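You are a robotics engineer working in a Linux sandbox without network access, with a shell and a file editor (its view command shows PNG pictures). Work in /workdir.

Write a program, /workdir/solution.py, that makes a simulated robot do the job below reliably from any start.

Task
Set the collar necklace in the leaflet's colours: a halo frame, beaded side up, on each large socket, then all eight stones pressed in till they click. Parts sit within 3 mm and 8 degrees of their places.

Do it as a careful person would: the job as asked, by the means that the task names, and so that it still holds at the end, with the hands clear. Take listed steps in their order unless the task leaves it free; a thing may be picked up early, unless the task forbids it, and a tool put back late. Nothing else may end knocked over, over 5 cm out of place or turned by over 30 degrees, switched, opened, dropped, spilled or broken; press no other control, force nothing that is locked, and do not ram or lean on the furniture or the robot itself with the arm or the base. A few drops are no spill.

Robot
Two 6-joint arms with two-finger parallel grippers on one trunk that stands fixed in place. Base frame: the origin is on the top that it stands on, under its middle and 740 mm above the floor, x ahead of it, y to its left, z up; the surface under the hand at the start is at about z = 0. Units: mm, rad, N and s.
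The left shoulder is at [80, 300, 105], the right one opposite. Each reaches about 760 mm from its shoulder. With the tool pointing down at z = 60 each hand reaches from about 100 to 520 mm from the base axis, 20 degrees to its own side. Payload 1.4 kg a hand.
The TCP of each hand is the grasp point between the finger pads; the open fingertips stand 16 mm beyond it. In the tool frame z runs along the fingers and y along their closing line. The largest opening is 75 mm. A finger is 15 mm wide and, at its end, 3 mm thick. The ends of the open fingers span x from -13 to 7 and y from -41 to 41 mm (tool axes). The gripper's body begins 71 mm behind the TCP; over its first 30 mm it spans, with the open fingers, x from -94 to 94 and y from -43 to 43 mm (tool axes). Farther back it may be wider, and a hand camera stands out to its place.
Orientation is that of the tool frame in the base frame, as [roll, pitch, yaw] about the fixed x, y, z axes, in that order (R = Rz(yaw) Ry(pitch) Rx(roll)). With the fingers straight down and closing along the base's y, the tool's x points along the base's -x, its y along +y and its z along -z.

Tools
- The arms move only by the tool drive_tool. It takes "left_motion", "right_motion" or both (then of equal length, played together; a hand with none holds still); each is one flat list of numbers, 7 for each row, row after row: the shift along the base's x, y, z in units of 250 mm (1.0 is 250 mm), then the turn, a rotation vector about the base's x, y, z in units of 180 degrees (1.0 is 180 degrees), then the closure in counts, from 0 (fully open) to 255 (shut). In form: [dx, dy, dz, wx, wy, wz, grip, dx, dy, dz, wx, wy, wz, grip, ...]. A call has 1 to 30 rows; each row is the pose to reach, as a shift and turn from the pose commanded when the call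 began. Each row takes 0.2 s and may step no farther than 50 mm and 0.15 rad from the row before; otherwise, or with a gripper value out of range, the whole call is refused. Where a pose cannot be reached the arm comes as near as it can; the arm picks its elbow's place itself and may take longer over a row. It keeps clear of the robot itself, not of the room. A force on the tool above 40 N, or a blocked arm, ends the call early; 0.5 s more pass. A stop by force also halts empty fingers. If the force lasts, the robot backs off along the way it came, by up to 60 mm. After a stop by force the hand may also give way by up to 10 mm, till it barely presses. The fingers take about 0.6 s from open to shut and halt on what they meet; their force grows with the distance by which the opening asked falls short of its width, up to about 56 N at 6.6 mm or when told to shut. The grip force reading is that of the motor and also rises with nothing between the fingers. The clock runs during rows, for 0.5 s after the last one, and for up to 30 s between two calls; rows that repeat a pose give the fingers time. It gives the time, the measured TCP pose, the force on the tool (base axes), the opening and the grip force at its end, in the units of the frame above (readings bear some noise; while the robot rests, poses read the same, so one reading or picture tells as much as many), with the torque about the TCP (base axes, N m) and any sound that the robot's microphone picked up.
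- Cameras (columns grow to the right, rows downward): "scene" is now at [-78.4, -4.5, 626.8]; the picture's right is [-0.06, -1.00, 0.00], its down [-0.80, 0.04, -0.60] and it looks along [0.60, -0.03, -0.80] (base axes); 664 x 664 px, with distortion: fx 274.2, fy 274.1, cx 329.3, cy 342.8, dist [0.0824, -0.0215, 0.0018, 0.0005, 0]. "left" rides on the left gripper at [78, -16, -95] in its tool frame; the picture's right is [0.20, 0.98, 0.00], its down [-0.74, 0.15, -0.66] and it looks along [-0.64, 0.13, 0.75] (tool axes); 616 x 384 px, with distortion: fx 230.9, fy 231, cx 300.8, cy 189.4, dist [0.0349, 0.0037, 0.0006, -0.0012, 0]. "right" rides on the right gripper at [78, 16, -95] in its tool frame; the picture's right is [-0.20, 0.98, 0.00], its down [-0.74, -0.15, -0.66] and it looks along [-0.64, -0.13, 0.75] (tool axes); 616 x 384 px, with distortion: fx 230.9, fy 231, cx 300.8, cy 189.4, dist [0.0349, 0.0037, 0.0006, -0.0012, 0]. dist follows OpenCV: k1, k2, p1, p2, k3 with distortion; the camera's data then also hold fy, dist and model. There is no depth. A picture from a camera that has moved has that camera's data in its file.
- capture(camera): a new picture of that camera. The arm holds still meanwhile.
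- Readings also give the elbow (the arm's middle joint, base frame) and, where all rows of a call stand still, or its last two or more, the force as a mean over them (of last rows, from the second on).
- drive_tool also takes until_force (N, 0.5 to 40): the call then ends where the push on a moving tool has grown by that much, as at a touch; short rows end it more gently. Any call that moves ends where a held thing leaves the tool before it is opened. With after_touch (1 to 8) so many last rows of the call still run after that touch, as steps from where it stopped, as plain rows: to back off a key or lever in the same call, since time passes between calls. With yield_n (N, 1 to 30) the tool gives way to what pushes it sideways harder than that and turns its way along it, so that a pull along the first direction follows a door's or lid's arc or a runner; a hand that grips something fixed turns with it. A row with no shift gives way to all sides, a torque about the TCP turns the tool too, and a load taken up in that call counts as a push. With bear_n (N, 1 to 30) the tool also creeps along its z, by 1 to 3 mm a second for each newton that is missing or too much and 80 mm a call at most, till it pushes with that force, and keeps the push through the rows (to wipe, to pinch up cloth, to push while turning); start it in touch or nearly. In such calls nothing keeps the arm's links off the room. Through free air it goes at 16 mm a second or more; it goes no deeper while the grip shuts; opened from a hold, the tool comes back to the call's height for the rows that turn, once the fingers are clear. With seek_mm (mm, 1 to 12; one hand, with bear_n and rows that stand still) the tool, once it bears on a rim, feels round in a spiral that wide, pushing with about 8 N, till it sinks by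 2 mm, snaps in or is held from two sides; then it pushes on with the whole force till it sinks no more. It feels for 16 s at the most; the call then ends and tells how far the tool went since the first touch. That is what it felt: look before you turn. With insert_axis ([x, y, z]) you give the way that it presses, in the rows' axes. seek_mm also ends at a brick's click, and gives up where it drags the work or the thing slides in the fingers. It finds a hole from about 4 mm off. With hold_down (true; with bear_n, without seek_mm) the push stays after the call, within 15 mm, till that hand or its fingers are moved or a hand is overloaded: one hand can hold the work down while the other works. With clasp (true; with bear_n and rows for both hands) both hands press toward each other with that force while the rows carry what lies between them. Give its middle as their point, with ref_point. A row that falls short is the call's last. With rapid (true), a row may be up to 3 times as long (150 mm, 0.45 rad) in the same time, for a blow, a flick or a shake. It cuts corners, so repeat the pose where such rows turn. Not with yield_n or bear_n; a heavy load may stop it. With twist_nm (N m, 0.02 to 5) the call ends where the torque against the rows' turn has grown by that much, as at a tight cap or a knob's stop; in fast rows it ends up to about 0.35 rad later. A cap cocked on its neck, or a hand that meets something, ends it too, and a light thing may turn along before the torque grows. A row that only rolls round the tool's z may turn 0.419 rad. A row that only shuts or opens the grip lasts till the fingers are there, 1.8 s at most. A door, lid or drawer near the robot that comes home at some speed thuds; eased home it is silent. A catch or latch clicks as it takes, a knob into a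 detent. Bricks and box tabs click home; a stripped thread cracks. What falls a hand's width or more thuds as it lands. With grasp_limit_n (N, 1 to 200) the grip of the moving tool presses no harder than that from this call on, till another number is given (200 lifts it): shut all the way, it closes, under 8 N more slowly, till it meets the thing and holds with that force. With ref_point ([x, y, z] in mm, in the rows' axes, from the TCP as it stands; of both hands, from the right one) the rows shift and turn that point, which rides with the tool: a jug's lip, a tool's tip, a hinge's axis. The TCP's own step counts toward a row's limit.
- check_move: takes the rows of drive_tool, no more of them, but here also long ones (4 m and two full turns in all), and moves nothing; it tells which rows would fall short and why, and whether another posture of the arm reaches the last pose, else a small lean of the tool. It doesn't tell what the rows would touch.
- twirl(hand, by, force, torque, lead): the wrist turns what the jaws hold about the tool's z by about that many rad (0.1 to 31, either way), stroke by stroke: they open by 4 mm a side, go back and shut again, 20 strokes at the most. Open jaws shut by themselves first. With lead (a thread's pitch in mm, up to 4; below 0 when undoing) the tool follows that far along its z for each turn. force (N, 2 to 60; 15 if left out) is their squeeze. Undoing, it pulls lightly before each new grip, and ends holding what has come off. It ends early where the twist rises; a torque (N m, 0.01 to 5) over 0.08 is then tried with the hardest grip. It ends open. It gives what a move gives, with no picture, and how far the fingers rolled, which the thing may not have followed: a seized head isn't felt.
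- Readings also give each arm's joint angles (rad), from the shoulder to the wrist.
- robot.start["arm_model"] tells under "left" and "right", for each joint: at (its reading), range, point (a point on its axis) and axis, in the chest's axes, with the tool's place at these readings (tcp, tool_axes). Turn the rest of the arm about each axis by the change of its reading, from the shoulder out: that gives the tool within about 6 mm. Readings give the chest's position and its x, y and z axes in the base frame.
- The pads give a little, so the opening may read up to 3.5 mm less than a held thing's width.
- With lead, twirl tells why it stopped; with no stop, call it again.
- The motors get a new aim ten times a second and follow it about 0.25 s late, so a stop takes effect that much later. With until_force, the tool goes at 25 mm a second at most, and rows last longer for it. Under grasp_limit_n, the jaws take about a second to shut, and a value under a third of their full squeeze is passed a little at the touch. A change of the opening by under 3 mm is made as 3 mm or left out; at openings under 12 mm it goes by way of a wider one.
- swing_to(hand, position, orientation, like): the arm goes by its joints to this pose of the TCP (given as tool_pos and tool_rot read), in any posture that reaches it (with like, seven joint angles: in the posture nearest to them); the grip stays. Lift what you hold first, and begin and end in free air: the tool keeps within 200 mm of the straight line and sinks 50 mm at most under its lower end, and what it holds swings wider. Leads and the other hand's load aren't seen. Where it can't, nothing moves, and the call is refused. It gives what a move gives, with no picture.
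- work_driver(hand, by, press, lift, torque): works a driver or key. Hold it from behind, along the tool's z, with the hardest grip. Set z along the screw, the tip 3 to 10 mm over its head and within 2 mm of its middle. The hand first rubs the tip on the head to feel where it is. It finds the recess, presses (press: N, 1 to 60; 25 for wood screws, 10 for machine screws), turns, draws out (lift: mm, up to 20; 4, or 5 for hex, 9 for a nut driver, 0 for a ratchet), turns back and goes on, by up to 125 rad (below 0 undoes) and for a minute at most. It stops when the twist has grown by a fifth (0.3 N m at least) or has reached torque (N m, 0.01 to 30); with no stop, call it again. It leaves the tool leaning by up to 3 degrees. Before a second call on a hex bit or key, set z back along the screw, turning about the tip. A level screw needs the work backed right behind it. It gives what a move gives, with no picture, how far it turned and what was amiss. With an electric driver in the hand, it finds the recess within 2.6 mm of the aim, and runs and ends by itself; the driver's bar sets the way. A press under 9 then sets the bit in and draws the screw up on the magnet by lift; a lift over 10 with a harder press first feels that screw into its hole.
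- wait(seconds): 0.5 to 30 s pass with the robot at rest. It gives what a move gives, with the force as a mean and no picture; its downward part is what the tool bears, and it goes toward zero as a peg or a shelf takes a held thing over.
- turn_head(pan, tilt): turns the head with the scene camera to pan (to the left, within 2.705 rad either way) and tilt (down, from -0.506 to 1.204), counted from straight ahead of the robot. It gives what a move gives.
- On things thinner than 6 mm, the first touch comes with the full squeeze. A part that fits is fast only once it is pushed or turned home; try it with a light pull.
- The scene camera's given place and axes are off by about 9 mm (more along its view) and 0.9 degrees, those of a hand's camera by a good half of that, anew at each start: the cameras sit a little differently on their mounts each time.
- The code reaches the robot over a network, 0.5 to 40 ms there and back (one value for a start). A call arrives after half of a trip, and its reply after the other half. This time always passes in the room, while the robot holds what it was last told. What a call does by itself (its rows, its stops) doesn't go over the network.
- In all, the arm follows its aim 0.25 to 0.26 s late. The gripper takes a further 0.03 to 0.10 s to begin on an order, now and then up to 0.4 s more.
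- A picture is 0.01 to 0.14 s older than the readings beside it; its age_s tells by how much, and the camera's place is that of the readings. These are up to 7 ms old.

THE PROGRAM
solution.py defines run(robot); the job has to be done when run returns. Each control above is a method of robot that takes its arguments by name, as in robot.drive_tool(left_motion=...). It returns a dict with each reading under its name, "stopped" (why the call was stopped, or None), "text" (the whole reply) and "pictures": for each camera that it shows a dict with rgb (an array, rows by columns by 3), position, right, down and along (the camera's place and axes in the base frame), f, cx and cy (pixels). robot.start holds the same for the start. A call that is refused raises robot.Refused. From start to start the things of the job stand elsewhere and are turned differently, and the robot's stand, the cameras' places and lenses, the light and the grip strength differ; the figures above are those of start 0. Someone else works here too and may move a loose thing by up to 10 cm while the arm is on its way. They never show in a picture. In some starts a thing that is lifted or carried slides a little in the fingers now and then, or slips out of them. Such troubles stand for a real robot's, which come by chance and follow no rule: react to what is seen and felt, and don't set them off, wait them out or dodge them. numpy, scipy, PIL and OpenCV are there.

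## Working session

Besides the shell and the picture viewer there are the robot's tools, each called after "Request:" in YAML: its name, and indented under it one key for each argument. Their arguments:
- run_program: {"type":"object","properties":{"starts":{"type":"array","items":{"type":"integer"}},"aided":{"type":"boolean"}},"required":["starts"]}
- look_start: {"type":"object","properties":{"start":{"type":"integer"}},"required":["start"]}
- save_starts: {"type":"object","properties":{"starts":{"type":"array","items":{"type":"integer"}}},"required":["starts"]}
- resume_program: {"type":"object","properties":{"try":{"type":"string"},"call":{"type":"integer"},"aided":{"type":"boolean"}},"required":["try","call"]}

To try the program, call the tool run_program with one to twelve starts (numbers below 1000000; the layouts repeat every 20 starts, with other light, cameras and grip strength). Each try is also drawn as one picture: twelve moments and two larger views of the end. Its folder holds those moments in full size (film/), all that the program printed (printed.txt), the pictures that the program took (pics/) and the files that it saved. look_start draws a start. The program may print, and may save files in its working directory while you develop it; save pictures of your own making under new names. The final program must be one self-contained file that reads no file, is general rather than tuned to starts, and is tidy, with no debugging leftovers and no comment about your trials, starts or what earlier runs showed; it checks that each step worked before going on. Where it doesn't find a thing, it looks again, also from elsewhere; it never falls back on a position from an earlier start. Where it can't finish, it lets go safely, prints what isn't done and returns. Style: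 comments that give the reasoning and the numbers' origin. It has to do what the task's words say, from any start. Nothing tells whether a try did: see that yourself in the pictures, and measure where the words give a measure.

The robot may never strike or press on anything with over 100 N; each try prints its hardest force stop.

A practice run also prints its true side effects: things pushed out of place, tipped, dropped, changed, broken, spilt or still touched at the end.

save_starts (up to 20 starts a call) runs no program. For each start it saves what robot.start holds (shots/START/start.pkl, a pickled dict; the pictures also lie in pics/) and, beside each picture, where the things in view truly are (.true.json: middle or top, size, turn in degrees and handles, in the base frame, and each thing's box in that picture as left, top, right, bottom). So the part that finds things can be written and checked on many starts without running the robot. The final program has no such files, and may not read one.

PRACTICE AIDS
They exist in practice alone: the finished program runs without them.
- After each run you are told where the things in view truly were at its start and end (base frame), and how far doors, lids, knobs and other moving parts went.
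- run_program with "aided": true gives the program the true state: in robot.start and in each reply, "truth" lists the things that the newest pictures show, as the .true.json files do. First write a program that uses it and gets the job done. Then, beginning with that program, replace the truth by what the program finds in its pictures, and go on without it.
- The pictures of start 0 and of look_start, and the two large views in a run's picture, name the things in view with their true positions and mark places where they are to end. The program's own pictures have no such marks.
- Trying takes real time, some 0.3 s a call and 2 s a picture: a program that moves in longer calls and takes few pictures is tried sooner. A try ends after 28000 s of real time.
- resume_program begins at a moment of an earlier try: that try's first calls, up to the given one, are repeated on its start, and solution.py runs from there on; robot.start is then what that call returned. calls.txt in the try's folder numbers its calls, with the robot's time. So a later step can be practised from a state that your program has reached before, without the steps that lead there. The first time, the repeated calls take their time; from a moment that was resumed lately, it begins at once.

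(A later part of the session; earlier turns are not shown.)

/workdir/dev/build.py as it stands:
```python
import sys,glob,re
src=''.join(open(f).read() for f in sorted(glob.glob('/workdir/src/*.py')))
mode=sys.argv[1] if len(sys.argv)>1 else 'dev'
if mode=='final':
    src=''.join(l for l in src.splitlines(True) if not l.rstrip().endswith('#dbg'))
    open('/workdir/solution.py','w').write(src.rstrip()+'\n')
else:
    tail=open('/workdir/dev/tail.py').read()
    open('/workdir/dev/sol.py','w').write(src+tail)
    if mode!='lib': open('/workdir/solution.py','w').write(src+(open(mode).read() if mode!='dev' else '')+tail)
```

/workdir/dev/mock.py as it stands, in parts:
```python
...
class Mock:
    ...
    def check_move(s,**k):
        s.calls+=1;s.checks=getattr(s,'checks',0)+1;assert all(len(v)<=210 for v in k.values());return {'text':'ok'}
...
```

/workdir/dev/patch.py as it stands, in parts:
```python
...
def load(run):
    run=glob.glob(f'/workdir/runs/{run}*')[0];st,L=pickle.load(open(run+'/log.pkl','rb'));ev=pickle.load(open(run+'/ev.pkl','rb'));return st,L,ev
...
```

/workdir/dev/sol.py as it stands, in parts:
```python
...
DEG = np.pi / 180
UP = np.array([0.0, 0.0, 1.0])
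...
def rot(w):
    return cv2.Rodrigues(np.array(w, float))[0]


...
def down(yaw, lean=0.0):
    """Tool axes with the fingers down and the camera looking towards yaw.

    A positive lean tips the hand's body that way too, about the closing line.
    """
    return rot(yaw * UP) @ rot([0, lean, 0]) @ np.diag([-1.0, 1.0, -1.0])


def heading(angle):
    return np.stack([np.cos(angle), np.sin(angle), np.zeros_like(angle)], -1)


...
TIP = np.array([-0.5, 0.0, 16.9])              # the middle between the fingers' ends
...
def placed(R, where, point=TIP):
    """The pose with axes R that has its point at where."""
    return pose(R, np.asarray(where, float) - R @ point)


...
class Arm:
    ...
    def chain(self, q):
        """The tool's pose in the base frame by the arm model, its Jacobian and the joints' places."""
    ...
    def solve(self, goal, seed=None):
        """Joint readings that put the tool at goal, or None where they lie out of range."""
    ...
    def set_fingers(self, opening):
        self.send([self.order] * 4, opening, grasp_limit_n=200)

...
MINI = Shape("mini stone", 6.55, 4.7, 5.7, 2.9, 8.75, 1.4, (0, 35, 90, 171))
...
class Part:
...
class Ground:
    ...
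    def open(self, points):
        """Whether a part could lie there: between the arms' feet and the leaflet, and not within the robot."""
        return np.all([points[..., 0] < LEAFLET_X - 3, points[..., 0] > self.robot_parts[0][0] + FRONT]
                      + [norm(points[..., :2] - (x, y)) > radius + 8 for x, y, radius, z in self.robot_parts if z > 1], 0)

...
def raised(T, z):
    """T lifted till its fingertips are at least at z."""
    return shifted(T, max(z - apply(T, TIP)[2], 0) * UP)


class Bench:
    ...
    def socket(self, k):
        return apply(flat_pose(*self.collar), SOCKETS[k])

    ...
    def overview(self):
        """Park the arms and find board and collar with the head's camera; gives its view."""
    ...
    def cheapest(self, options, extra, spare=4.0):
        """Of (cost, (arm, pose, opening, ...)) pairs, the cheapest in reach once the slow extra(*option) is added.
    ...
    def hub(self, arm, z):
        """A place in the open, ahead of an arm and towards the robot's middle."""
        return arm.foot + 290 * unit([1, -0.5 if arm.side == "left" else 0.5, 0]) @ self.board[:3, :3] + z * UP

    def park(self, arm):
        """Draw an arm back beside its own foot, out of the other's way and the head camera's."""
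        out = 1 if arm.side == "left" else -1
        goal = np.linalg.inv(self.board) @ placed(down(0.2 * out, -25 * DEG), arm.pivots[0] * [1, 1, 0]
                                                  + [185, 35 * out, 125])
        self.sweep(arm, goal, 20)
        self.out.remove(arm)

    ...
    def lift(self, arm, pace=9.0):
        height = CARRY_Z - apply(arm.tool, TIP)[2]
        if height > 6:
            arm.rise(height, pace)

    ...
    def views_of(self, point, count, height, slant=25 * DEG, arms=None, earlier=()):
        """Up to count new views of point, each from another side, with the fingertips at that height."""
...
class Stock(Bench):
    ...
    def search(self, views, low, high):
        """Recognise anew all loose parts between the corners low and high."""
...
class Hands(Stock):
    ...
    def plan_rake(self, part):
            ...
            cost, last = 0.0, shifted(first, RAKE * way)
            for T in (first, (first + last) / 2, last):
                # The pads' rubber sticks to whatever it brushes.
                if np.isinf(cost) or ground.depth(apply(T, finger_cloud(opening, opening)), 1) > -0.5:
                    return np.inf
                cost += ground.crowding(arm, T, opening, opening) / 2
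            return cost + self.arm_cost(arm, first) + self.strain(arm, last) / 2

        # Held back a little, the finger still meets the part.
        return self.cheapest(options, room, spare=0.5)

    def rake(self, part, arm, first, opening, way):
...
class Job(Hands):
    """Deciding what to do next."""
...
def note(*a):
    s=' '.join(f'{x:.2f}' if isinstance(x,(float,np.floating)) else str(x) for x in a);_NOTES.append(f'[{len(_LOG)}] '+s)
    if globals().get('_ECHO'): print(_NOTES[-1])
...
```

```bash
cd /workdir && python3 - <<'EOF'
import pickle,re,numpy as np,collections
from scipy.spatial.transform import Rotation as Ro
np.set_printoptions(precision=1,suppress=True,linewidth=200)
for r,lo,hi in (('045_start337',60,400),('044_start337',36,76)):
    st,L=pickle.load(open(f'runs/{r}/log.pkl','rb'));n=0
    for i,(name,k,c) in enumerate(L):
        if name=='drive_tool': p=np.array(c['right_tool_pos']);R=Ro.from_euler('xyz',c['right_tool_rot'])
        if name=='check_move' and lo<i<hi and 'right_motion' in k:
            rows=np.reshape(k['right_motion'],(-1,7))
            if r[:3]=='044' and len(rows)!=14: continue
            def ps(row):
                M=(Ro.from_rotvec(row[3:6]*np.pi)*R).as_matrix();roll=np.arcsin(M[2,1])
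                return p+250*row[:3],np.degrees([np.arctan2(-M[0,1],M[1,1]),np.arcsin(M[2,0]/np.cos(roll)),roll])
            t=c.get('right hand would fall short','ok');n+=1
            if n<32: print(i,*ps(rows[3]),*ps(rows[-1]),re.sub(r'\(row.*?short by','',t)[:70])
EOF
```

```text
62 [ 107.3 -213.9   71. ] [176.    0.4  24.6] [ 107.1 -215.2   15. ] [176.    0.4  24.6] row 4, 5, 6, 7, 8, 9, 10, 11, 12  67.0 mm and 3.508 rad; no clear post
66 [ 106.9 -214.1   70.5] [175.9   0.6  24.5] [ 106.7 -215.4   14.5] [175.9   0.6  24.6] row 4, 5, 6, 7, 8, 9, 10, 11, 12  44.0 mm and 2.286 rad; no clear post
69 [  96.7 -210.9   69. ] [  6.   -9.6 -23.9] [  96.1 -212.2   12.7] [  6.   -9.6 -23.9] row 4, 5, 6, 7, 8, 9, 10, 11, 12  16.0 mm and 0.035 rad; no clear post
70 [  98.9 -207.    68.9] [ 15.9  -9.9 -23.7] [  98.5 -208.3   15.6] [ 15.9  -9.9 -23.8] row 4, 5, 6, 7, 8, 9, 10, 11, 12  9.0 mm and 0.035 rad; no clear postu
71 [  97.7 -211.2   66. ] [ -3.7 -29.1 -23.4] [  97.6 -212.6   13.5] [ -3.7 -29.1 -23.5] row 4, 5, 6, 7, 8, 9, 10, 11, 12  11.0 mm and 0.052 rad; no clear post
72 [  95. -212.   66.] [ -3.7 -29.1 -23.5] [  94.9 -213.3   12.1] [ -3.7 -29.1 -23.5] row 4, 5, 6, 7, 8, 9, 10, 11, 12  14.0 mm and 0.07 rad; no clear postu
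73 [  95.8 -211.3   67.8] [  1.2 -19.3 -23.6] [  95.4 -212.6   12.3] [  1.2 -19.3 -23.6] row 4, 5, 6, 7, 8, 9, 10, 11, 12  14.0 mm and 0.052 rad; no clear post
74 [ 107.1 -209.1   70.4] [175.9   0.6  24.5] [ 106.8 -210.4   16.9] [175.9   0.6  24.6] row 4, 5, 6, 7, 8, 9, 10, 11, 12  44.0 mm and 2.286 rad; no clear post
76 [ 101.1 -202.4   69.3] [ 15.7  -0.1 -24.2] [ 100.4 -203.6   17.3] [ 15.7  -0.1 -24.2] row 4, 5, 6, 7, 8, 9, 10, 11, 12  8.0 mm and 0.017 rad; no clear postu
78 [ 100.9 -203.2   69.3] [ 20.7  -0.3 -24.2] [ 100.3 -204.4   17.2] [ 20.7  -0.2 -24.2] row 4, 5, 6, 7, 8, 9, 10, 11, 12  8.0 mm and 0.017 rad; no clear postu
79 [  98.2 -206.4   67.8] [  6.2 -19.4 -23.5] [  98.  -207.7   15.7] [  6.2 -19.4 -23.5] row 4, 5, 6, 7, 8, 9, 10, 11, 12  8.0 mm and 0.035 rad; no clear postu
82 [ 100.7 -203.9   69.2] [ 25.7  -0.4 -24.1] [ 100.2 -205.1   17.2] [ 25.7  -0.4 -24.2] row 4, 5, 6, 7, 8, 9, 10, 11, 12  8.0 mm and 0.017 rad; no clear postu
83 [  98.7 -205.3   69. ] [  6.   -9.6 -23.8] [  98.2 -206.5   15.7] [  6.   -9.6 -23.9] row 4, 5, 6, 7, 8, 9, 10, 11, 12  11.0 mm and 0.035 rad; no clear post
85 [ 103.8 -203.    72.7] [  6.2   0.7 -11. ] [ 102.9 -204.    19.9] [  6.2   0.7 -11. ] row 4, 5, 6, 7, 8, 9, 10, 11, 12  5.0 mm and 0.0 rad; no clear posture
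86 [  98.8 -206.2   68.9] [ 10.9  -9.8 -23.8] [  98.3 -207.4   15.6] [ 11.   -9.8 -23.8] row 4, 5, 6, 7, 8, 9, 10, 11, 12  11.0 mm and 0.035 rad; no clear post
87 [ 107.1 -207.4   74.1] [16.2 10.6  1.7] [ 106.8 -207.3   22.7] [16.2 10.4  1.9] row 4, 5, 6, 7, 8, 9, 10, 11, 12  4.0 mm and 0.0 rad; no clear posture
89 [ 103.7 -203.6   72.6] [ 11.1   0.6 -11. ] [ 102.9 -204.6   19.8] [ 11.1   0.6 -11. ] row 4, 5, 6, 7, 8, 9, 10, 11, 12  6.0 mm and 0.017 rad; no clear postu
90 [  96.2 -208.3   68.9] [ 15.9  -9.9 -23.8] [  95.8 -209.6   15.1] [ 15.9  -9.9 -23.8] row 4, 5, 6, 7, 8, 9, 10, 11, 12  12.0 mm and 0.035 rad; no clear post
93 [ 110.3 -209.5   73. ] [ 6.1 20.8  1.1] [ 108.9 -210.1   23. ] [ 6.1 20.9  1.1] row 4, 5, 6, 7, 8, 9, 10, 11, 12  4.0 mm and 0.0 rad; another posture 
95 [  97.9 -204.3   68.9] [ 15.9  -9.9 -23.7] [  97.5 -205.5   17.1] [ 15.9  -9.9 -23.8] row 4, 5, 6, 7, 8, 9, 10, 11, 12  9.0 mm and 0.035 rad; no clear postu
96 [  97.9 -205.2   68.9] [ 20.9 -10.  -23.7] [  97.5 -206.4   17.1] [ 20.9 -10.  -23.7] row 4, 5, 6, 7, 8, 9, 10, 11, 12  9.0 mm and 0.035 rad; no clear postu
97 [ 101.2 -206.7   72.3] [ 26.1   0.1 -10.9] [ 100.5 -207.8   19.6] [ 26.1   0.1 -10.9] row 4, 5, 6, 7, 8, 9, 10, 11, 12  8.0 mm and 0.017 rad; no clear postu
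98 [  97.9 -206.1   68.8] [ 25.9 -10.1 -23.7] [  97.6 -207.3   17. ] [ 25.9 -10.1 -23.7] row 4, 5, 6, 7, 8, 9, 10, 11, 12  9.0 mm and 0.035 rad; no clear postu
99 [ 101.5 -207.5   72.3] [ 31.1  -0.1 -10.9] [ 101.4 -207.3   19.2] [ 31.   -0.3 -10.7] row 4, 5, 6, 7, 8, 9, 10, 11, 12  8.0 mm and 0.017 rad; no clear postu
100 [  95.5 -207.4   67.8] [  6.2 -19.4 -23.5] [  95.2 -208.7   14.8] [  6.2 -19.4 -23.6] row 4, 5, 6, 7, 8, 9, 10, 11, 12  11.0 mm and 0.035 rad; no clear post
102 [  98.  -207.    68.8] [ 30.9 -10.3 -23.6] [  97.8 -208.2   17. ] [ 30.9 -10.3 -23.7] row 4, 5, 6, 7, 8, 9, 10, 11, 12  9.0 mm and 0.035 rad; no clear postu
103 [ 112.1 -209.5   72.1] [ 6.  26.8  0.7] [ 110.6 -210.1   23.4] [ 6.  26.8  0.7] row 4, 5, 6, 7, 8, 9, 10, 11, 12  3.0 mm and 0.0 rad; another posture 
104 [ 109.9 -206.9   72.7] [16.  20.6  1.1] [ 108.7 -207.6   24.2] [16.  20.6  1.1] row 4, 5, 6, 7, 8, 9, 10, 11, 12  4.0 mm and 0.0 rad; another posture 
105 [ 100.9 -202.3   68.9] [ 11.   -9.8 -23.8] [ 100.4 -203.5   17.6] [ 11.   -9.8 -23.8] row 4, 5, 6, 7, 8, 9, 10, 11, 12  6.0 mm and 0.017 rad; no clear postu
106 [ 110.  -207.    72.5] [21.  20.4  1.1] [ 108.8 -207.8   24. ] [21.  20.5  1.1] row 4, 5, 6, 7, 8, 9, 10, 11, 12  4.0 mm and 0.0 rad; another posture 
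108 [ 104.2 -204.2   72. ] [ 16.   10.2 -11.5] [ 103.2 -205.2   21.7] [ 16.   10.3 -11.5] row 4, 5, 6, 7, 8, 9, 10, 11, 12  7.0 mm and 0.017 rad; no clear postu
37 [ 107.8 -196.2   73.9] [ -3.6  11.3 -11.1] [ 107.2 -196.3   28.3] [ -3.6  11.3 -11.1] ok
41 [ 108.  -198.7   73.8] [ -3.6  11.3 -11.1] [ 107.4 -198.8   23.3] [ -3.6  11.3 -11.1] ok
45 [ 108.3 -201.7   73.8] [ -3.6  11.2 -11. ] [ 107.6 -201.8   21.2] [ -3.6  11.3 -11.1] ok
49 [ 106.3 -199.1   71.1] [ -3.5  11.  -24.3] [ 105.9 -199.1   18.8] [ -3.5  10.9 -24.3] ok
53 [ 110.1 -199.5   70.6] [ -4.   20.7 -24.8] [ 109.6 -199.4   18.7] [ -4.   20.7 -24.8] ok
57 [ 111.5 -202.1   72.9] [ -3.7  21.  -11.6] [ 110.8 -202.2   20.9] [ -3.7  21.  -11.6] ok
61 [ 106.7 -202.    73.5] [  6.4  11.  -11. ] [ 106.1 -202.1   21. ] [  6.4  11.1 -11. ] ok
65 [ 109.9 -201.6   74. ] [-13.5  11.5 -11.2] [ 109.2 -201.7   21.5] [-13.5  11.5 -11.2] ok
69 [ 104.2 -201.4   73.9] [ -3.1   1.6 -10.6] [ 103.7 -201.5   21. ] [ -3.1   1.6 -10.7] row 12, 13, 14  3.0 mm and 0.0 rad; no clear posture reaches the last 
73 [ 105.6 -197.8   69.1] [ -3.8  10.6 -33.5] [ 105.2 -197.8   16.8] [ -3.8  10.5 -33.5] row 5, 6, 7, 8, 9, 10  7.0 mm and 0.0 rad; another posture of the arm 
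```

```bash
cd /workdir && python3 - <<'EOF'
import pickle,re,numpy as np,collections
from scipy.spatial.transform import Rotation as Ro
np.set_printoptions(precision=1,suppress=True,linewidth=200)
for r,lo,hi in (('045_start337',60,330),('045_start357',50,330),('045_start317',50,330)):
    st,L=pickle.load(open(f'runs/{r}/log.pkl','rb'));out=[]
    for i,(name,k,c) in enumerate(L):
        if name=='drive_tool': p=np.array(c['right_tool_pos']);R=Ro.from_euler('xyz',c['right_tool_rot'])
        if name=='check_move' and lo<i<hi and 'right_motion' in k:
            rows=np.reshape(k['right_motion'],(-1,7))
            if len(rows)!=12: continue
            def ps(row):
                M=(Ro.from_rotvec(row[3:6]*np.pi)*R).as_matrix();roll=np.arcsin(M[2,1])
                return p+250*row[:3],np.degrees([np.arctan2(-M[0,1],M[1,1]),np.arcsin(M[2,0]/np.cos(roll)),roll])
            t=c.get('right hand would fall short','ok')
            m=re.search(r'short by ([\d.]+)',t)
            out.append((float(m[1]) if m else 0,i,*ps(rows[-1]),re.sub(r'\(row.*?short by','',t)[:90]))
    out.sort(key=lambda x:x[0]);print(r,len(out))
    for o in out[:12]: print(*o)
EOF
```

```text
045_start337 160
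0 287 [ 126.1 -203.1   50.8] [-3.9 21.2  1.1] ok
0 288 [ 120.9 -195.3   49.9] [26.  20.4  1. ] ok
0 289 [ 124.  -198.9   50.3] [11.  20.8  1.1] ok
0 304 [ 127.4 -203.9   52.6] [-3.9 21.1  1.3] ok
0 305 [ 122.3 -196.1   51.6] [26.1 20.3  1.2] ok
0 306 [ 125.4 -199.7   52. ] [11.1 20.7  1.3] ok
3.0 103 [ 110.6 -210.1   23.4] [ 6.  26.8  0.7] row 4, 5, 6, 7, 8, 9, 10, 11, 12  3.0 mm and 0.0 rad; another posture of the arm reaches t
3.0 109 [ 109.  -207.9   23.8] [26.  20.3  1. ] row 4, 5, 6, 7, 8, 9, 10, 11, 12  3.0 mm and 0.0 rad; another posture of the arm reaches t
3.0 119 [ 110.2 -207.3   24.6] [16.  26.6  0.7] row 4, 5, 6, 7, 8, 9, 10, 11, 12  3.0 mm and 0.0 rad; another posture of the arm reaches t
3.0 127 [ 110.3 -207.3   24.4] [21.  26.4  0.7] row 4, 5, 6, 7, 8, 9, 10, 11, 12  3.0 mm and 0.0 rad; another posture of the arm reaches t
3.0 133 [ 110.4 -207.3   24.2] [26.  26.3  0.6] row 4, 5, 6, 7, 8, 9, 10, 11, 12  3.0 mm and 0.017 rad; another posture of the arm reaches
3.0 140 [ 110.5 -207.3   24.1] [31.  26.2  0.6] row 4, 5, 6, 7, 8, 9, 10, 11, 12  3.0 mm and 0.017 rad; another posture of the arm reaches
045_start357 175
3.0 106 [ 109.3 -211.8   24. ] [ 6.3 20.2  1.4] row 4, 5, 6, 7, 8, 9, 10, 11, 12  3.0 mm and 0.0 rad; another posture of the arm reaches t
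3.0 110 [ 109.7 -212.    23.8] [11.3 20.1  1.4] row 4, 5, 6, 7, 8, 9, 10, 11, 12  3.0 mm and 0.0 rad; another posture of the arm reaches t
3.0 122 [ 111.2 -211.7   24.5] [ 6.2 26.1  1. ] row 4, 5, 6, 7, 8, 9, 10, 11, 12  3.0 mm and 0.0 rad; another posture of the arm reaches t
3.0 125 [ 109.  -209.3   25.2] [16.3 20.   1.3] row 4, 5, 6, 7, 8, 9, 10, 11, 12  3.0 mm and 0.0 rad; another posture of the arm reaches t
3.0 150 [ 110.7 -208.9   25.7] [16.2 26.   0.9] row 4, 5, 6, 7, 8, 9, 10, 11, 12  3.0 mm and 0.0 rad; another posture of the arm reaches t
3.0 159 [ 110.7 -208.9   25.6] [21.2 25.9  0.9] row 4, 5, 6, 7, 8, 9, 10, 11, 12  3.0 mm and 0.0 rad; another posture of the arm reaches t
3.0 178 [ 109.  -211.6   24.2] [ 1.3 20.3  1.4] row 4, 5, 6, 7, 8, 9, 10, 11, 12  3.0 mm and 0.0 rad; another posture of the arm reaches t
3.0 206 [ 108.8 -208.9   25.6] [ 6.3 20.3  1.4] row 4, 5, 6, 7, 8, 9, 10, 11, 12  3.0 mm and 0.0 rad; another posture of the arm reaches t
3.0 217 [ 110.9 -211.6   24.7] [ 1.2 26.2  1. ] row 4, 5, 6, 7, 8, 9, 10, 11, 12  3.0 mm and 0.0 rad; another posture of the arm reaches t
3.0 219 [ 108.9 -209.1   25.4] [11.3 20.1  1.4] row 4, 5, 6, 7, 8, 9, 10, 11, 12  3.0 mm and 0.0 rad; another posture of the arm reaches t
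3.0 247 [ 110.6 -208.8   25.9] [11.2 26.1  1. ] row 4, 5, 6, 7, 8, 9, 10, 11, 12  3.0 mm and 0.0 rad; another posture of the arm reaches t
3.0 259 [ 109.7 -204.8   23.8] [  1.1  20.1 -11.7] row 4, 5, 6, 7, 8, 9, 10, 11, 12  3.0 mm and 0.0 rad; another posture of the arm reaches t
045_start317 186
3.0 96 [ 108.9 -211.3   22.8] [ 6.4 20.4  1.2] row 4, 5, 6, 7, 8, 9, 10, 11, 12  3.0 mm and 0.0 rad; another posture of the arm reaches t
3.0 102 [ 109.3 -211.4   22.6] [11.4 20.3  1.2] row 4, 5, 6, 7, 8, 9, 10, 11, 12  3.0 mm and 0.0 rad; another posture of the arm reaches t
3.0 118 [ 108.7 -208.6   23.9] [16.4 20.1  1.2] row 4, 5, 6, 7, 8, 9, 10, 11, 12  3.0 mm and 0.0 rad; another posture of the arm reaches t
3.0 127 [ 108.9 -208.7   23.8] [21.4 20.   1.2] row 4, 5, 6, 7, 8, 9, 10, 11, 12  3.0 mm and 0.0 rad; another posture of the arm reaches t
3.0 167 [ 108.5 -211.1   22.9] [ 1.4 20.5  1.2] row 4, 5, 6, 7, 8, 9, 10, 11, 12  3.0 mm and 0.0 rad; another posture of the arm reaches t
3.0 183 [ 106.8 -204.4   21.5] [ -3.6  10.5 -11.4] row 4, 5, 6, 7, 8, 9, 10, 11, 12  3.0 mm and 0.0 rad; another posture of the arm reaches t
3.0 192 [ 108.4 -208.3   24.3] [ 6.4 20.4  1.2] row 4, 5, 6, 7, 8, 9, 10, 11, 12  3.0 mm and 0.0 rad; another posture of the arm reaches t
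3.0 199 [ 110.4 -211.1   23.3] [ 1.4 26.4  0.9] row 4, 5, 6, 7, 8, 9, 10, 11, 12  3.0 mm and 0.0 rad; another posture of the arm reaches t
3.0 204 [ 108.6 -208.4   24.1] [11.4 20.3  1.2] row 4, 5, 6, 7, 8, 9, 10, 11, 12  3.0 mm and 0.0 rad; another posture of the arm reaches t
3.0 318 [ 106.9 -204.    23.8] [ -3.7  20.4 -11.9] row 4, 5, 6, 7, 8, 9, 10, 11, 12  3.0 mm and 0.0 rad; another posture of the arm reaches t
4.0 292 [ 108.1 -204.7   24. ] [ 11.2  25.9 -12.1] row 4, 5, 6, 7, 8, 9, 10, 11, 12  4.0 mm and 0.017 rad; another posture of the arm reaches
5.0 111 [ 106.5 -205.1   21.3] [  6.4  10.3 -11.4] row 4, 5, 6, 7, 8, 9, 10, 11, 12  5.0 mm and 0.0 rad; another posture of the arm reaches t
```

```bash
cd /workdir && cat > dev/exp17.py <<'EOF'
def run(robot):
    job=Job(robot);job.overview();arm=job.arms[1]
    job.views_of(job.socket(2),3,55,arms=[arm]);job.views_of(np.array([-120,-60,10.]),2,45,arms=[arm])
    part=Part(MINI,'red',np.array([-153.8,-104.3,8.3]),np.array([-.57,0,.82]))
    job.loose=[part]
    job.lift(arm);arm.set_fingers(0)
    def chk(path):
        t=_tm.time();r=robot.check_move(**arm.rows(path))
        return re.sub(r'\(row.*?short by','',str(r.get('right hand would fall short','ok')))[:60]+' %.2f'%(_tm.time()-t)
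    for parked in (0,1):
      if parked: job.park(arm);arm.set_fingers(0)
      for yaw,lean,roll,behind,aside in [(0,10,-13,7,-2),(0,10,-13,7,-5),(0,20,0,7,-5),(0,20,0,10,-5),(10,20,0,10,-5),(10,20,-13,7,-2),(20,10,-13,7,-2),(20,10,-26,7,-2)]:
        way=heading((yaw+90)*DEG)
        R=rot(roll*DEG*heading(yaw*DEG))@down(yaw*DEG,lean*DEG);pt=TIP+[aside,0,0]
        T=placed(R,part.middle*[1,1,0]+8*UP-behind*way,pt)
        goals=placed(down(0),job.hub(arm,90)),raised(T,60),T
        p=[arm.solve(g) for g in goals]
        if any(q is None for q in p): note(yaw,lean,roll,'noik');continue
        base=[(arm.q+p[0])/2,p[0],(p[0]+p[1])/2]
        note(parked,yaw,lean,roll,behind,aside,arm.chain(p[2])[0][:3,3],'C',chk(base+list(np.linspace(p[1],p[2],9))),'| D',chk(base[:1]+list(np.linspace(p[0],p[1],16))+list(np.linspace(p[1],p[2],9))))
EOF
python3 dev/build.py dev/exp17.py
```

```text
(no output)
```

Request:
run_program:
  starts: [337]
  aided: true

```text
start 337: the program ran to its end; ended at 42 s after 70 calls; force stops 0; side effects: none; picture: runs/046_start337/film.png
truly, at the start (base frame, mm): gold halo frame middle [287.0, 33.0, 17.0], turned -90.0 degrees; black halo frame middle [287.0, 89.0, 17.0], turned -90.0 degrees; gold halo frame middle [287.0, -293.0, 17.0], turned -90.0 degrees; black halo frame middle [287.0, -237.0, 17.0], turned -90.0 degrees; gold halo frame middle [231.0, 89.0, 17.0], turned -90.0 degrees; teal snap stone middle [337.0, -302.0, 15.0], turned 149.0 degrees; pink snap stone middle [269.0, -22.0, 15.0], turned 65.0 degrees; purple snap stone middle [410.0, -64.0, 19.0], turned 59.0 degrees; pink snap stone middle [131.0, -101.0, 15.0], turned -96.0 degrees; teal snap stone middle [197.0, -130.0, 17.0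], turned 40.0 degrees; white mini snap middle [217.0, -83.0, 15.0], turned 120.0 degrees; red mini snap middle [114.0, -207.0, 5.0], turned 65.0 degrees; white mini snap middle [291.0, -149.0, 14.0], turned 31.0 degrees; necklace leaflet middle [537.0, -102.0, 133.0], turned -90.0 degrees; necklace project board middle [267.0, -102.0, 9.0], turned -90.0 degrees; collar necklace middle [263.0, -102.0, 11.0], turned -90.0 degrees
truly, at the end (base frame, mm): gold halo frame middle [287.0, 33.0, 17.0], turned -90.0 degrees; black halo frame middle [287.0, 89.0, 17.0], turned -90.0 degrees; gold halo frame middle [287.0, -293.0, 17.0], turned -90.0 degrees; black halo frame middle [287.0, -237.0, 17.0], turned -90.0 degrees; gold halo frame middle [231.0, 89.0, 17.0], turned -90.0 degrees; teal snap stone middle [337.0, -302.0, 15.0], turned 149.0 degrees; pink snap stone middle [269.0, -22.0, 15.0], turned 65.0 degrees; purple snap stone middle [410.0, -64.0, 19.0], turned 59.0 degrees; pink snap stone middle [131.0, -101.0, 15.0], turned -96.0 degrees; teal snap stone middle [197.0, -130.0, 17.0], turned 40.0 degrees; white mini snap middle [217.0, -83.0, 15.0], turned 120.0 degrees; red mini snap middle [114.0, -207.0, 5.0], turned 65.0 degrees; white mini snap middle [291.0, -149.0, 14.0], turned 31.0 degrees; collar necklace middle [263.0, -102.0, 11.0], turned -90.0 degrees; necklace project board middle [267.0, -102.0, 9.0], turned -90.0 degrees; necklace leaflet middle [537.0, -102.0, 133.0], turned -90.0 degrees
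calls 70 real s 25 cpu 3
```

```bash
cd /workdir && tail -n 17 runs/046_start337/notes.txt | cut -c1-260
```

```text
[37] 0 0 10 -13 7 -2 [ 108.82 -202.56   22.37] C ok 0.07 | D ok 0.08
[39] 0 0 10 -13 7 -5 [ 105.82 -202.42   22.91] C row 5, 6, 7, 8, 9, 10, 11, 12  6.0 mm and 0.0 rad; another p 0.12 | D row 19, 20, 21, 22, 23, 24, 25, 26  6.0 mm and 0.0 rad; anot 0.13
[41] 0 0 20 0 7 -5 [ 110.18 -206.     24.65] C ok 0.07 | D ok 0.08
[43] 0 0 20 0 10 -5 [ 110.2  -208.98   24.57] C row 5, 6, 7, 8, 9, 10, 11, 12  5.0 mm and 0.0 rad; another p 0.10 | D row 19, 20, 21, 22, 23, 24, 25, 26  3.0 mm and 0.0 rad; anot 0.14
[45] 0 10 20 0 10 -5 [ 110.98 -209.06   24.28] C row 5, 6, 7, 8, 9, 10, 11, 12  6.0 mm and 0.0 rad; another p 0.12 | D row 19, 20, 21, 22, 23, 24, 25, 26  4.0 mm and 0.0 rad; anot 0.13
[47] 0 10 20 -13 7 -2 [ 111.44 -202.64   21.91] C ok 0.09 | D ok 0.09
[49] 0 20 10 -13 7 -2 [ 107.83 -202.85   21.86] C ok 0.07 | D ok 0.08
[51] 0 20 10 -26 7 -2 [ 105.56 -201.07   19.51] C row 4, 5, 6, 7, 8, 9, 10, 11  3.0 mm and 0.0 rad; another po 0.12 | D row 19, 20, 21, 22, 23, 24, 25, 26  7.0 mm and 0.0 rad; anot 0.13
[52] travel right [ -11.99 -234.83  125.  ] depth -0.36 0
[56] 1 0 10 -13 7 -2 [ 108.3  -202.08   22.43] C ok 0.07 | D ok 0.09
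[58] 1 0 10 -13 7 -5 [ 105.3  -201.96   22.97] C ok 0.07 | D ok 0.08
[60] 1 0 20 0 7 -5 [ 109.71 -205.56   24.7 ] C ok 0.08 | D ok 0.08
[62] 1 0 20 0 10 -5 [ 109.76 -208.54   24.62] C ok 0.09 | D ok 0.09
[64] 1 10 20 0 10 -5 [ 110.53 -208.59   24.32] C ok 0.08 | D ok 0.09
[66] 1 10 20 -13 7 -2 [ 110.92 -202.15   21.94] C ok 0.09 | D ok 0.07
[68] 1 20 10 -13 7 -2 [ 107.86 -202.63   21.91] C ok 0.07 | D ok 0.08
[70] 1 20 10 -26 7 -2 [ 105.55 -200.84   19.54] C ok 0.07 | D ok 0.08
```

```bash
cd /workdir && python3 - <<'EOF'
import sys;sys.path.insert(0,'/workdir/dev');from ed import *
sub(H,"""        # Held back a little, the finger still meets the part.
        return self.cheapest(options, room, spare=0.5)
""","""        # Held back a little, the finger still meets the part; that is the second best.
        best = self.cheapest(options, room, spare=0.5)
        return best if best[1] else self.cheapest(options, room, spare=-4)
""")
EOF
python3 dev/build.py dev/exp16.py
```

```text
(no output)
```

Request:
run_program:
  starts: [337,357,317]
  aided: true

```text
start 337: the program ran to its end; ended at 383 s after 678 calls; force stops 0; side effects: none; picture: runs/047_start337/film.png
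truly, at the start (base frame, mm): gold halo frame middle [287.0, 33.0, 17.0], turned -90.0 degrees; black halo frame middle [287.0, 89.0, 17.0], turned -90.0 degrees; gold halo frame middle [287.0, -293.0, 17.0], turned -90.0 degrees; black halo frame middle [287.0, -237.0, 17.0], turned -90.0 degrees; gold halo frame middle [231.0, 89.0, 17.0], turned -90.0 degrees; teal snap stone middle [337.0, -302.0, 15.0], turned 149.0 degrees; pink snap stone middle [269.0, -22.0, 15.0], turned 65.0 degrees; purple snap stone middle [410.0, -64.0, 19.0], turned 59.0 degrees; pink snap stone middle [131.0, -101.0, 15.0], turned -96.0 degrees; teal snap stone middle [197.0, -130.0, 17.0], turned 40.0 degrees; white mini snap middle [217.0, -83.0, 15.0], turned 120.0 degrees; red mini snap middle [114.0, -207.0, 5.0], turned 65.0 degrees; white mini snap middle [291.0, -149.0, 14.0], turned 31.0 degrees; necklace leaflet middle [537.0, -102.0, 133.0], turned -90.0 degrees; necklace project board middle [267.0, -102.0, 9.0], turned -90.0 degrees; collar necklace middle [263.0, -102.0, 11.0], turned -90.0 degrees
truly, at the end (base frame, mm): gold halo frame middle [287.0, 33.0, 17.0], turned -90.0 degrees; black halo frame middle [287.0, 89.0, 17.0], turned -90.0 degrees; gold halo frame middle [287.0, -293.0, 17.0], turned -90.0 degrees; black halo frame middle [287.0, -237.0, 17.0], turned -90.0 degrees; gold halo frame middle [231.0, 89.0, 17.0], turned -90.0 degrees; teal snap stone middle [337.0, -302.0, 15.0], turned 149.0 degrees; pink snap stone middle [269.0, -22.0, 15.0], turned 65.0 degrees; purple snap stone middle [410.0, -64.0, 19.0], turned 59.0 degrees; pink snap stone middle [149.0, -149.0, 15.0], turned -86.0 degrees; teal snap stone middle [197.0, -130.0,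 17.0], turned 40.0 degrees; white mini snap middle [217.0, -83.0, 15.0], turned 118.0 degrees; red mini snap middle [308.0, -121.0, 14.0], turned 100.0 degrees; white mini snap middle [291.0, -149.0, 14.0], turned 31.0 degrees; collar necklace middle [263.0, -102.0, 11.0], turned -90.0 degrees; necklace project board middle [267.0, -102.0, 9.0], turned -90.0 degrees; necklace leaflet middle [537.0, -102.0, 133.0], turned -90.0 degrees
calls 678 real s 339 cpu 108

start 357: the program ran to its end; ended at 346 s after 1560 calls; force stops 0; side effects: none; picture: runs/047_start357/film.png
truly, at the start (base frame, mm): gold halo frame middle [287.0, 33.0, 17.0], turned -90.0 degrees; black halo frame middle [287.0, 89.0, 17.0], turned -90.0 degrees; gold halo frame middle [287.0, -293.0, 17.0], turned -90.0 degrees; black halo frame middle [287.0, -237.0, 17.0], turned -90.0 degrees; gold halo frame middle [231.0, 89.0, 17.0], turned -90.0 degrees; teal snap stone middle [337.0, -302.0, 15.0], turned 149.0 degrees; pink snap stone middle [269.0, -22.0, 15.0], turned 65.0 degrees; purple snap stone middle [410.0, -64.0, 19.0], turned 59.0 degrees; pink snap stone middle [131.0, -101.0, 15.0], turned -96.0 degrees; teal snap stone middle [197.0, -130.0, 17.0], turned 40.0 degrees; white mini snap middle [217.0, -83.0, 15.0], turned 120.0 degrees; red mini snap middle [114.0, -207.0, 5.0], turned 65.0 degrees; white mini snap middle [291.0, -149.0, 14.0], turned 31.0 degrees; necklace leaflet middle [537.0, -102.0, 133.0], turned -90.0 degrees; necklace project board middle [267.0, -102.0, 9.0], turned -90.0 degrees; collar necklace middle [263.0, -102.0, 11.0], turned -90.0 degrees
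truly, at the end (base frame, mm): gold halo frame middle [287.0, 33.0, 17.0], turned -90.0 degrees; black halo frame middle [287.0, 89.0, 17.0], turned -90.0 degrees; gold halo frame middle [287.0, -293.0, 17.0], turned -90.0 degrees; black halo frame middle [287.0, -237.0, 17.0], turned -90.0 degrees; gold halo frame middle [231.0, 89.0, 17.0], turned -90.0 degrees; teal snap stone middle [337.0, -302.0, 15.0], turned 149.0 degrees; pink snap stone middle [269.0, -22.0, 15.0], turned 65.0 degrees; purple snap stone middle [410.0, -64.0, 19.0], turned 59.0 degrees; pink snap stone middle [131.0, -101.0, 15.0], turned -96.0 degrees; teal snap stone middle [197.0, -130.0, 17.0], turned 40.0 degrees; white mini snap middle [217.0, -83.0, 15.0], turned 120.0 degrees; red mini snap middle [114.0, -207.0, 5.0], turned 65.0 degrees; white mini snap middle [291.0, -149.0, 14.0], turned 31.0 degrees; collar necklace middle [263.0, -102.0, 11.0], turned -90.0 degrees; necklace project board middle [267.0, -102.0, 9.0], turned -90.0 degrees; necklace leaflet middle [537.0, -102.0, 133.0], turned -90.0 degrees
Setback: the right hand ends 20 mm short of its goal; the robot keeps it off itself.
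Setback: the right hand ends 20 mm short of its goal; the robot keeps it off itself.
Setback: the right hand ends 19 mm short of its goal; the robot keeps it off itself.
calls 1560 real s 409 cpu 104

start 317: the program ran to its end; ended at 322 s after 2055 calls; force stops 0; side effects: none; picture: runs/047_start317/film.png
truly, at the start (base frame, mm): gold halo frame middle [287.0, 33.0, 17.0], turned -90.0 degrees; black halo frame middle [287.0, 89.0, 17.0], turned -90.0 degrees; gold halo frame middle [287.0, -293.0, 17.0], turned -90.0 degrees; black halo frame middle [287.0, -237.0, 17.0], turned -90.0 degrees; gold halo frame middle [231.0, 89.0, 17.0], turned -90.0 degrees; teal snap stone middle [337.0, -302.0, 15.0], turned 149.0 degrees; pink snap stone middle [269.0, -22.0, 15.0], turned 65.0 degrees; purple snap stone middle [410.0, -64.0, 19.0], turned 59.0 degrees; pink snap stone middle [131.0, -101.0, 15.0], turned -96.0 degrees; teal snap stone middle [197.0, -130.0, 17.0], turned 40.0 degrees; white mini snap middle [217.0, -83.0, 15.0], turned 120.0 degrees; red mini snap middle [114.0, -207.0, 5.0], turned 65.0 degrees; necklace leaflet middle [537.0, -102.0, 133.0], turned -90.0 degrees; necklace project board middle [267.0, -102.0, 9.0], turned -90.0 degrees; collar necklace middle [263.0, -102.0, 11.0], turned -90.0 degrees
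truly, at the end (base frame, mm): gold halo frame middle [287.0, 33.0, 17.0], turned -90.0 degrees; black halo frame middle [287.0, 89.0, 17.0], turned -90.0 degrees; gold halo frame middle [287.0, -293.0, 17.0], turned -90.0 degrees; black halo frame middle [287.0, -237.0, 17.0], turned -90.0 degrees; gold halo frame middle [231.0, 89.0, 17.0], turned -90.0 degrees; teal snap stone middle [337.0, -302.0, 15.0], turned 149.0 degrees; pink snap stone middle [269.0, -22.0, 15.0], turned 65.0 degrees; purple snap stone middle [410.0, -64.0, 19.0], turned 59.0 degrees; pink snap stone middle [158.0, -152.0, 14.0], turned -174.0 degrees; teal snap stone middle [197.0, -130.0, 17.0], turned 40.0 degrees; white mini snap middle [217.0, -83.0, 15.0], turned 120.0 degrees; red mini snap middle [114.0, -207.0, 5.0], turned 65.0 degrees; white mini snap middle [291.0, -149.0, 14.0], turned 31.0 degrees; collar necklace middle [263.0, -102.0, 11.0], turned -90.0 degrees; necklace project board middle [267.0, -102.0, 9.0], turned -90.0 degrees; necklace leaflet middle [537.0, -102.0, 133.0], turned -90.0 degrees
Setback: the right hand ends 19 mm short of its goal; the robot keeps it off itself.
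Setback: no hand can get at the red mini stone.
Setback: no hand can get at the red mini stone.
calls 2055 real s 475 cpu 107
```

```bash
cd /workdir && for s in 337 357 317; do echo == $s; grep -E "handle|rake|raking|truth|!!|grip|steer|down|pinch" runs/047_start$s/notes.txt | cut -c1-150 | head -n 50; done
```

```text
== 337
[61] == handle red mini stone [-153.7  -104.24    8.31] 39.31 -> None
[61] grip red mini stone inf None
[406] rake? 15.74 inf
[406] rake right [-156.92 -110.64   10.26] [0. 1. 0.] [-0.34  0.   -0.94] 0
[418] steer 3 [ 0.63 -0.58  0.07]
[420] raking [-0.16  0.28  3.06]
[422] raking [-3.38 -3.59 -1.74]
[424] raking [-2.26 -0.71 -0.79]
[426] raking [-1.57 -2.63 -0.94]
[428] raking [ 0.01 -1.34 -0.09]
[429] truth [([98.0, -182.0, 5.0], 34)]
[468] == handle red mini stone [-170.46  -78.21    7.96] 35.00 -> None
[536] grip red mini stone 11.55 ('right', 50, 0, 1.2, 1.5, 9)
[588] rake? 7.60 9.15
[588] rake right [-178.56  -59.52    3.89] [-0.34  0.94  0.  ] [-0.16 -0.06 -0.98] 66
[597] steer 3 [-0.27  0.32  0.19]
[599] raking [ 0.01 -1.27  0.94]
[601] raking [ 0.25 -4.2  -1.71]
[603] raking [ 1.12 -1.64 -1.53]
[605] raking [ 0.49 -1.59 -1.72]
[607] raking [ 0.51 -0.15 -0.3 ]
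[608] truth [([90.0, -136.0, 5.0], 34)]
[630] == handle red mini stone [-178.17  -32.3     7.96] 35.00 -> None
[643] grip red mini stone 7.10 ('right', 120, -10, 1.2, 2.4, 9)
[649] steer 1 [0.57 0.81 0.57]
[654] steer 2 [-0.61  0.38  0.24]
[655] pinch [-0.75  0.22 -0.27]
[659] down [ 40. -20.   8.] 2.20 -43.89 0.00
[669] steer 6 [-0.76 -0.28  1.35]
[675] truth [([308.0, -121.0, 14.0], 0)]
== 357
[60] == handle red mini stone [-154.09 -104.23    8.68] 37.33 -> None
[60] grip red mini stone inf None
[589] rake? 15.17 inf
[589] rake right [-157.16 -110.77   11.32] [0. 1. 0.] [-0.44  0.   -0.9 ] 0
[598] truth [([114.0, -207.0, 5.0], 35)]
[598] !!  the right hand ends 20 mm short of its goal; the robot keeps it off itself
[630] == handle red mini stone [-153.95 -104.74    7.82] 40.00 -> None
[630] grip red mini stone inf None
[1198] rake? 18.54 inf
[1198] rake right [-157.04 -111.85   11.32] [0. 1. 0.] [-0.44  0.   -0.9 ] 0
[1207] truth [([114.0, -207.0, 5.0], 35)]
[1207] !!  the right hand ends 20 mm short of its goal; the robot keeps it off itself
[1231] == handle red mini stone [-154.11 -104.22    8.74] 40.03 -> None
[1231] grip red mini stone inf None
[1547] rake? 21.40 inf
[1547] rake right [-157.1  -110.83   11.32] [0. 1. 0.] [-0.44  0.   -0.9 ] 0
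[1556] truth [([114.0, -207.0, 5.0], 35)]
[1556] !!  the right hand ends 19 mm short of its goal; the robot keeps it off itself
== 317
[58] == handle red mini stone [-154.11 -104.81    7.85] 39.69 -> None
[58] grip red mini stone inf None
[493] rake? 15.56 inf
[493] rake right [-157.22 -111.94   11.32] [0. 1. 0.] [-0.44  0.   -0.9 ] 0
[502] truth [([114.0, -207.0, 5.0], 35)]
[502] !!  the right hand ends 19 mm short of its goal; the robot keeps it off itself
[533] == handle red mini stone [-154.7  -104.36    8.32] 22.79 -> None
[539] grip red mini stone inf None
[1281] rake? inf inf
[1281] truth [([114.0, -207.0, 5.0], 35)]
[1281] !!  no hand can get at the red mini stone
[1315] == handle red mini stone [-154.66 -104.41    8.52] 23.05 -> None
[1316] grip red mini stone inf None
[2055] rake? inf inf
[2055] truth [([114.0, -207.0, 5.0], 35)]
[2055] !!  no hand can get at the red mini stone
```

```bash
cd /workdir && python3 - <<'EOF'
import pickle,re,numpy as np
for r,lo,hi in (('047_start357',586,599),('047_start317',490,503),('047_start337',404,429)):
    st,L=pickle.load(open(f'runs/{r}/log.pkl','rb'));print(r)
    for i,(name,k,c) in enumerate(L):
        if lo<=i<hi:
            m=k.get('right_motion');print(i,name,m and len(m)//7,m and (np.array(m[-7:-4])*250).round(1),c.get('right_tool_pos'),[f'{a}: {v}'[:150] for a,v in c.items() if 'short' in a or 'reach' in a])
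EOF
grep -A3 "rake right" runs/047_start357/notes.txt | head -8
```

```text
047_start357
586 check_move 12 [-135.1  127.6 -121.2] None ["right hand would fall short: row 4, 5, 6, 7, 8, 9, 10, 11, 12 (row 4: the arm would meet the robot's body; short by 9.0 mm and 0.017 rad; another post"]
587 check_move 12 [-133.7  124.9 -120.2] None ["right hand would fall short: row 4, 5, 6, 7, 8, 9, 10, 11, 12 (row 4: the arm would meet the robot's body; short by 10.0 mm and 0.035 rad; another pos"]
588 check_move 12 [-133.9  124.3 -120.3] None ["right hand would fall short: row 4, 5, 6, 7, 8, 9, 10, 11, 12 (row 4: the arm would meet the robot's body; short by 8.0 mm and 0.035 rad; another post"]
589 check_move 14 [-127.5  120.4  -92.2] None ["right hand would fall short: row 14 (row 14: the arm would meet the robot's body; short by 11.0 mm and 0.052 rad; no clear posture reaches the last po"]
590 check_move 24 [-126.   121.2  -90.2] None ['every row is in reach: ']
591 check_move 21 [-127.3  120.5  -89.4] None ["right hand would fall short: row 21 (row 21: the arm would meet the robot's body; short by 3.0 mm and 0.0 rad; no clear posture reaches the last pose "]
592 check_move 26 [-126.   121.2  -90.2] None ['every row is in reach: ']
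593 check_move 25 [-125.9  117.6  -90.2] None ["right hand would fall short: row 25 (row 25: the arm would meet the robot's body; short by 4.0 mm and 0.0 rad; no clear posture reaches the last pose "]
594 check_move 20 [-126.   117.9  -93. ] None ["right hand would fall short: row 19, 20 (row 19: the arm would meet the robot's body; short by 11.0 mm and 0.0 rad; no clear posture reaches the last "]
595 drive_tool 24 [-126.   121.2  -90.2] [112.2, -205.7, 50.3] []
596 drive_tool 4 [ -1.4  -1.4 -16.3] [112.2, -205.7, 50.3] ["right hand out of reach, approached as far as the arm can: row 1 (row 1: the arm would meet the robot's body; short by 8.0 mm and 0.035 rad)"]
597 drive_tool 6 [ -1.8  -0.5 -21.1] [112.1, -205.7, 50.3] ["right hand out of reach, approached as far as the arm can: row 1 (row 1: the arm would meet the robot's body; short by 6.0 mm and 0.017 rad)"]
598 drive_tool 3 [0. 0. 0.] [112.1, -205.7, 50.3] []
047_start317
490 check_move 12 [-131.3  120.2 -121. ] None ["right hand would fall short: row 4, 5, 6, 7, 8, 9, 10, 11, 12 (row 4: the arm would meet the robot's body; short by 9.0 mm and 0.017 rad; another post"]
491 check_move 12 [-130.1  117.5 -120.2] None ["right hand would fall short: row 4, 5, 6, 7, 8, 9, 10, 11, 12 (row 4: the arm would meet the robot's body; short by 10.0 mm and 0.035 rad; another pos"]
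492 check_move 12 [-130.3  116.9 -120.4] None ["right hand would fall short: row 4, 5, 6, 7, 8, 9, 10, 11, 12 (row 4: the arm would meet the robot's body; short by 9.0 mm and 0.035 rad; another post"]
493 check_move 14 [-123.2  112.6  -92. ] None ["right hand would fall short: row 14 (row 14: the arm would meet the robot's body; short by 7.0 mm and 0.035 rad; no clear posture reaches the last pos"]
494 check_move 24 [-123.1  112.7  -89.1] None ["right hand would fall short: row 24 (row 24: the arm would meet the robot's body; short by 3.0 mm and 0.0 rad; no clear posture reaches the last pose "]
495 check_move 21 [-123.1  112.7  -89.1] None ["right hand would fall short: row 21 (row 21: the arm would meet the robot's body; short by 3.0 mm and 0.0 rad; no clear posture reaches the last pose "]
496 check_move 26 [-123.1  112.7  -89.1] None ["right hand would fall short: row 26 (row 26: the arm would meet the robot's body; short by 3.0 mm and 0.0 rad; no clear posture reaches the last pose "]
497 check_move 25 [-121.7  109.8  -89.9] None ['every row is in reach: ']
498 check_move 20 [-121.9  110.1  -92.7] None ["right hand would fall short: row 19, 20 (row 19: the arm would meet the robot's body; short by 11.0 mm and 0.0 rad; no clear posture reaches the last "]
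499 drive_tool 25 [-121.7  109.8  -89.9] [115.3, -203.9, 49.6] ["right hand out of reach, approached as far as the arm can: row 24 (row 24: the arm would meet the robot's body; short by 4.0 mm and 0.0 rad)"]
500 drive_tool 4 [ -4.7  -6.3 -15.6] [114.9, -204.0, 49.7] ["right hand out of reach, approached as far as the arm can: row 1 (row 1: the arm would meet the robot's body; short by 6.0 mm and 0.017 rad)"]
501 drive_tool 6 [ -5.1  -4.4 -20.8] [114.0, -205.1, 49.2] ["right hand out of reach, approached as far as the arm can: row 1 (row 1: the arm would meet the robot's body; short by 6.0 mm and 0.017 rad)"]
502 drive_tool 3 [0. 0. 0.] [114.0, -205.1, 49.2] []
047_start337
404 check_move 12 [-147.5  136.8 -120.2] None ["right hand would fall short: row 4, 5, 6, 7, 8, 9, 10, 11, 12 (row 4: the arm would meet the robot's body; short by 8.0 mm and 0.017 rad; another post"]
405 check_move 12 [-146.5  133.4 -119.4] None ["right hand would fall short: row 4, 5, 6, 7, 8, 9, 10, 11, 12 (row 4: the arm would meet the robot's body; short by 8.0 mm and 0.035 rad; another post"]
406 check_move 13 [-140.5  128.5  -89.9] None ["right hand would fall short: row 13 (row 13: the arm would meet the robot's body; short by 10.0 mm and 0.035 rad; no clear posture reaches the last po"]
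407 check_move 23 [-140.5  128.5  -87.2] None ['every row is in reach: ']
408 check_move 21 [-140.5  128.5  -87.2] None ["right hand would fall short: row 21 (row 21: the arm would meet the robot's body; short by 3.0 mm and 0.0 rad; no clear posture reaches the last pose "]
409 check_move 19 [-140.5  128.5  -87.2] None ["right hand would fall short: row 19 (row 19: the arm would meet the robot's body; short by 3.0 mm and 0.0 rad; no clear posture reaches the last pose "]
410 check_move 25 [-140.5  128.5  -87.2] None ['every row is in reach: ']
411 check_move 26 [-138.9  125.6  -88. ] None ["right hand would fall short: row 26 (row 26: the arm would meet the robot's body; short by 4.0 mm and 0.0 rad; no clear posture reaches the last pose "]
412 check_move 19 [-139.8  128.1  -89.9] None ["right hand would fall short: row 18, 19 (row 18: the arm would meet the robot's body; short by 10.0 mm and 0.0 rad; no clear posture reaches the last "]
413 drive_tool 23 [-140.5  128.5  -87.2] [113.0, -206.3, 51.7] []
414 drive_tool 4 [ -1.5   0.  -17.6] [110.4, -205.7, 35.8] []
415 drive_tool 2 [ 1.6 -0.2 -3.9] [110.5, -206.3, 31.8] []
416 drive_tool 2 [ 1.5  0.3 -0.6] [110.8, -205.6, 31.2] []
417 capture None None None []
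418 drive_tool 4 [ 0.3 -1.8 -4.8] [110.6, -206.4, 28.3] []
419 capture None None None []
420 drive_tool 6 [-1.6 15.8 -1.6] [107.3, -197.1, 23.8] []
421 capture None None None []
422 drive_tool 7 [ 1.  14.6  1.3] [108.0, -181.5, 24.9] []
423 capture None None None []
424 drive_tool 6 [ 1.  12.6  0.6] [108.4, -170.7, 25.0] []
425 capture None None None []
426 drive_tool 6 [ 0.5 13.7  0.6] [109.7, -157.0, 26.2] []
427 capture None None None []
428 drive_tool 7 [ 0.9 -0.9 32.1] [113.4, -153.7, 53.4] []
[589] rake right [-157.16 -110.77   11.32] [0. 1. 0.] [-0.44  0.   -0.9 ] 0
[595] travel right [-157.16 -110.77   22.66] depth 0.17 2
[598] truth [([114.0, -207.0, 5.0], 35)]
[598] !!  the right hand ends 20 mm short of its goal; the robot keeps it off itself
--
[1198] rake right [-157.04 -111.85   11.32] [0. 1. 0.] [-0.44  0.   -0.9 ] 0
[1204] travel right [-157.04 -111.85   21.96] depth 0.39 2
[1207] truth [([114.0, -207.0, 5.0], 35)]
```

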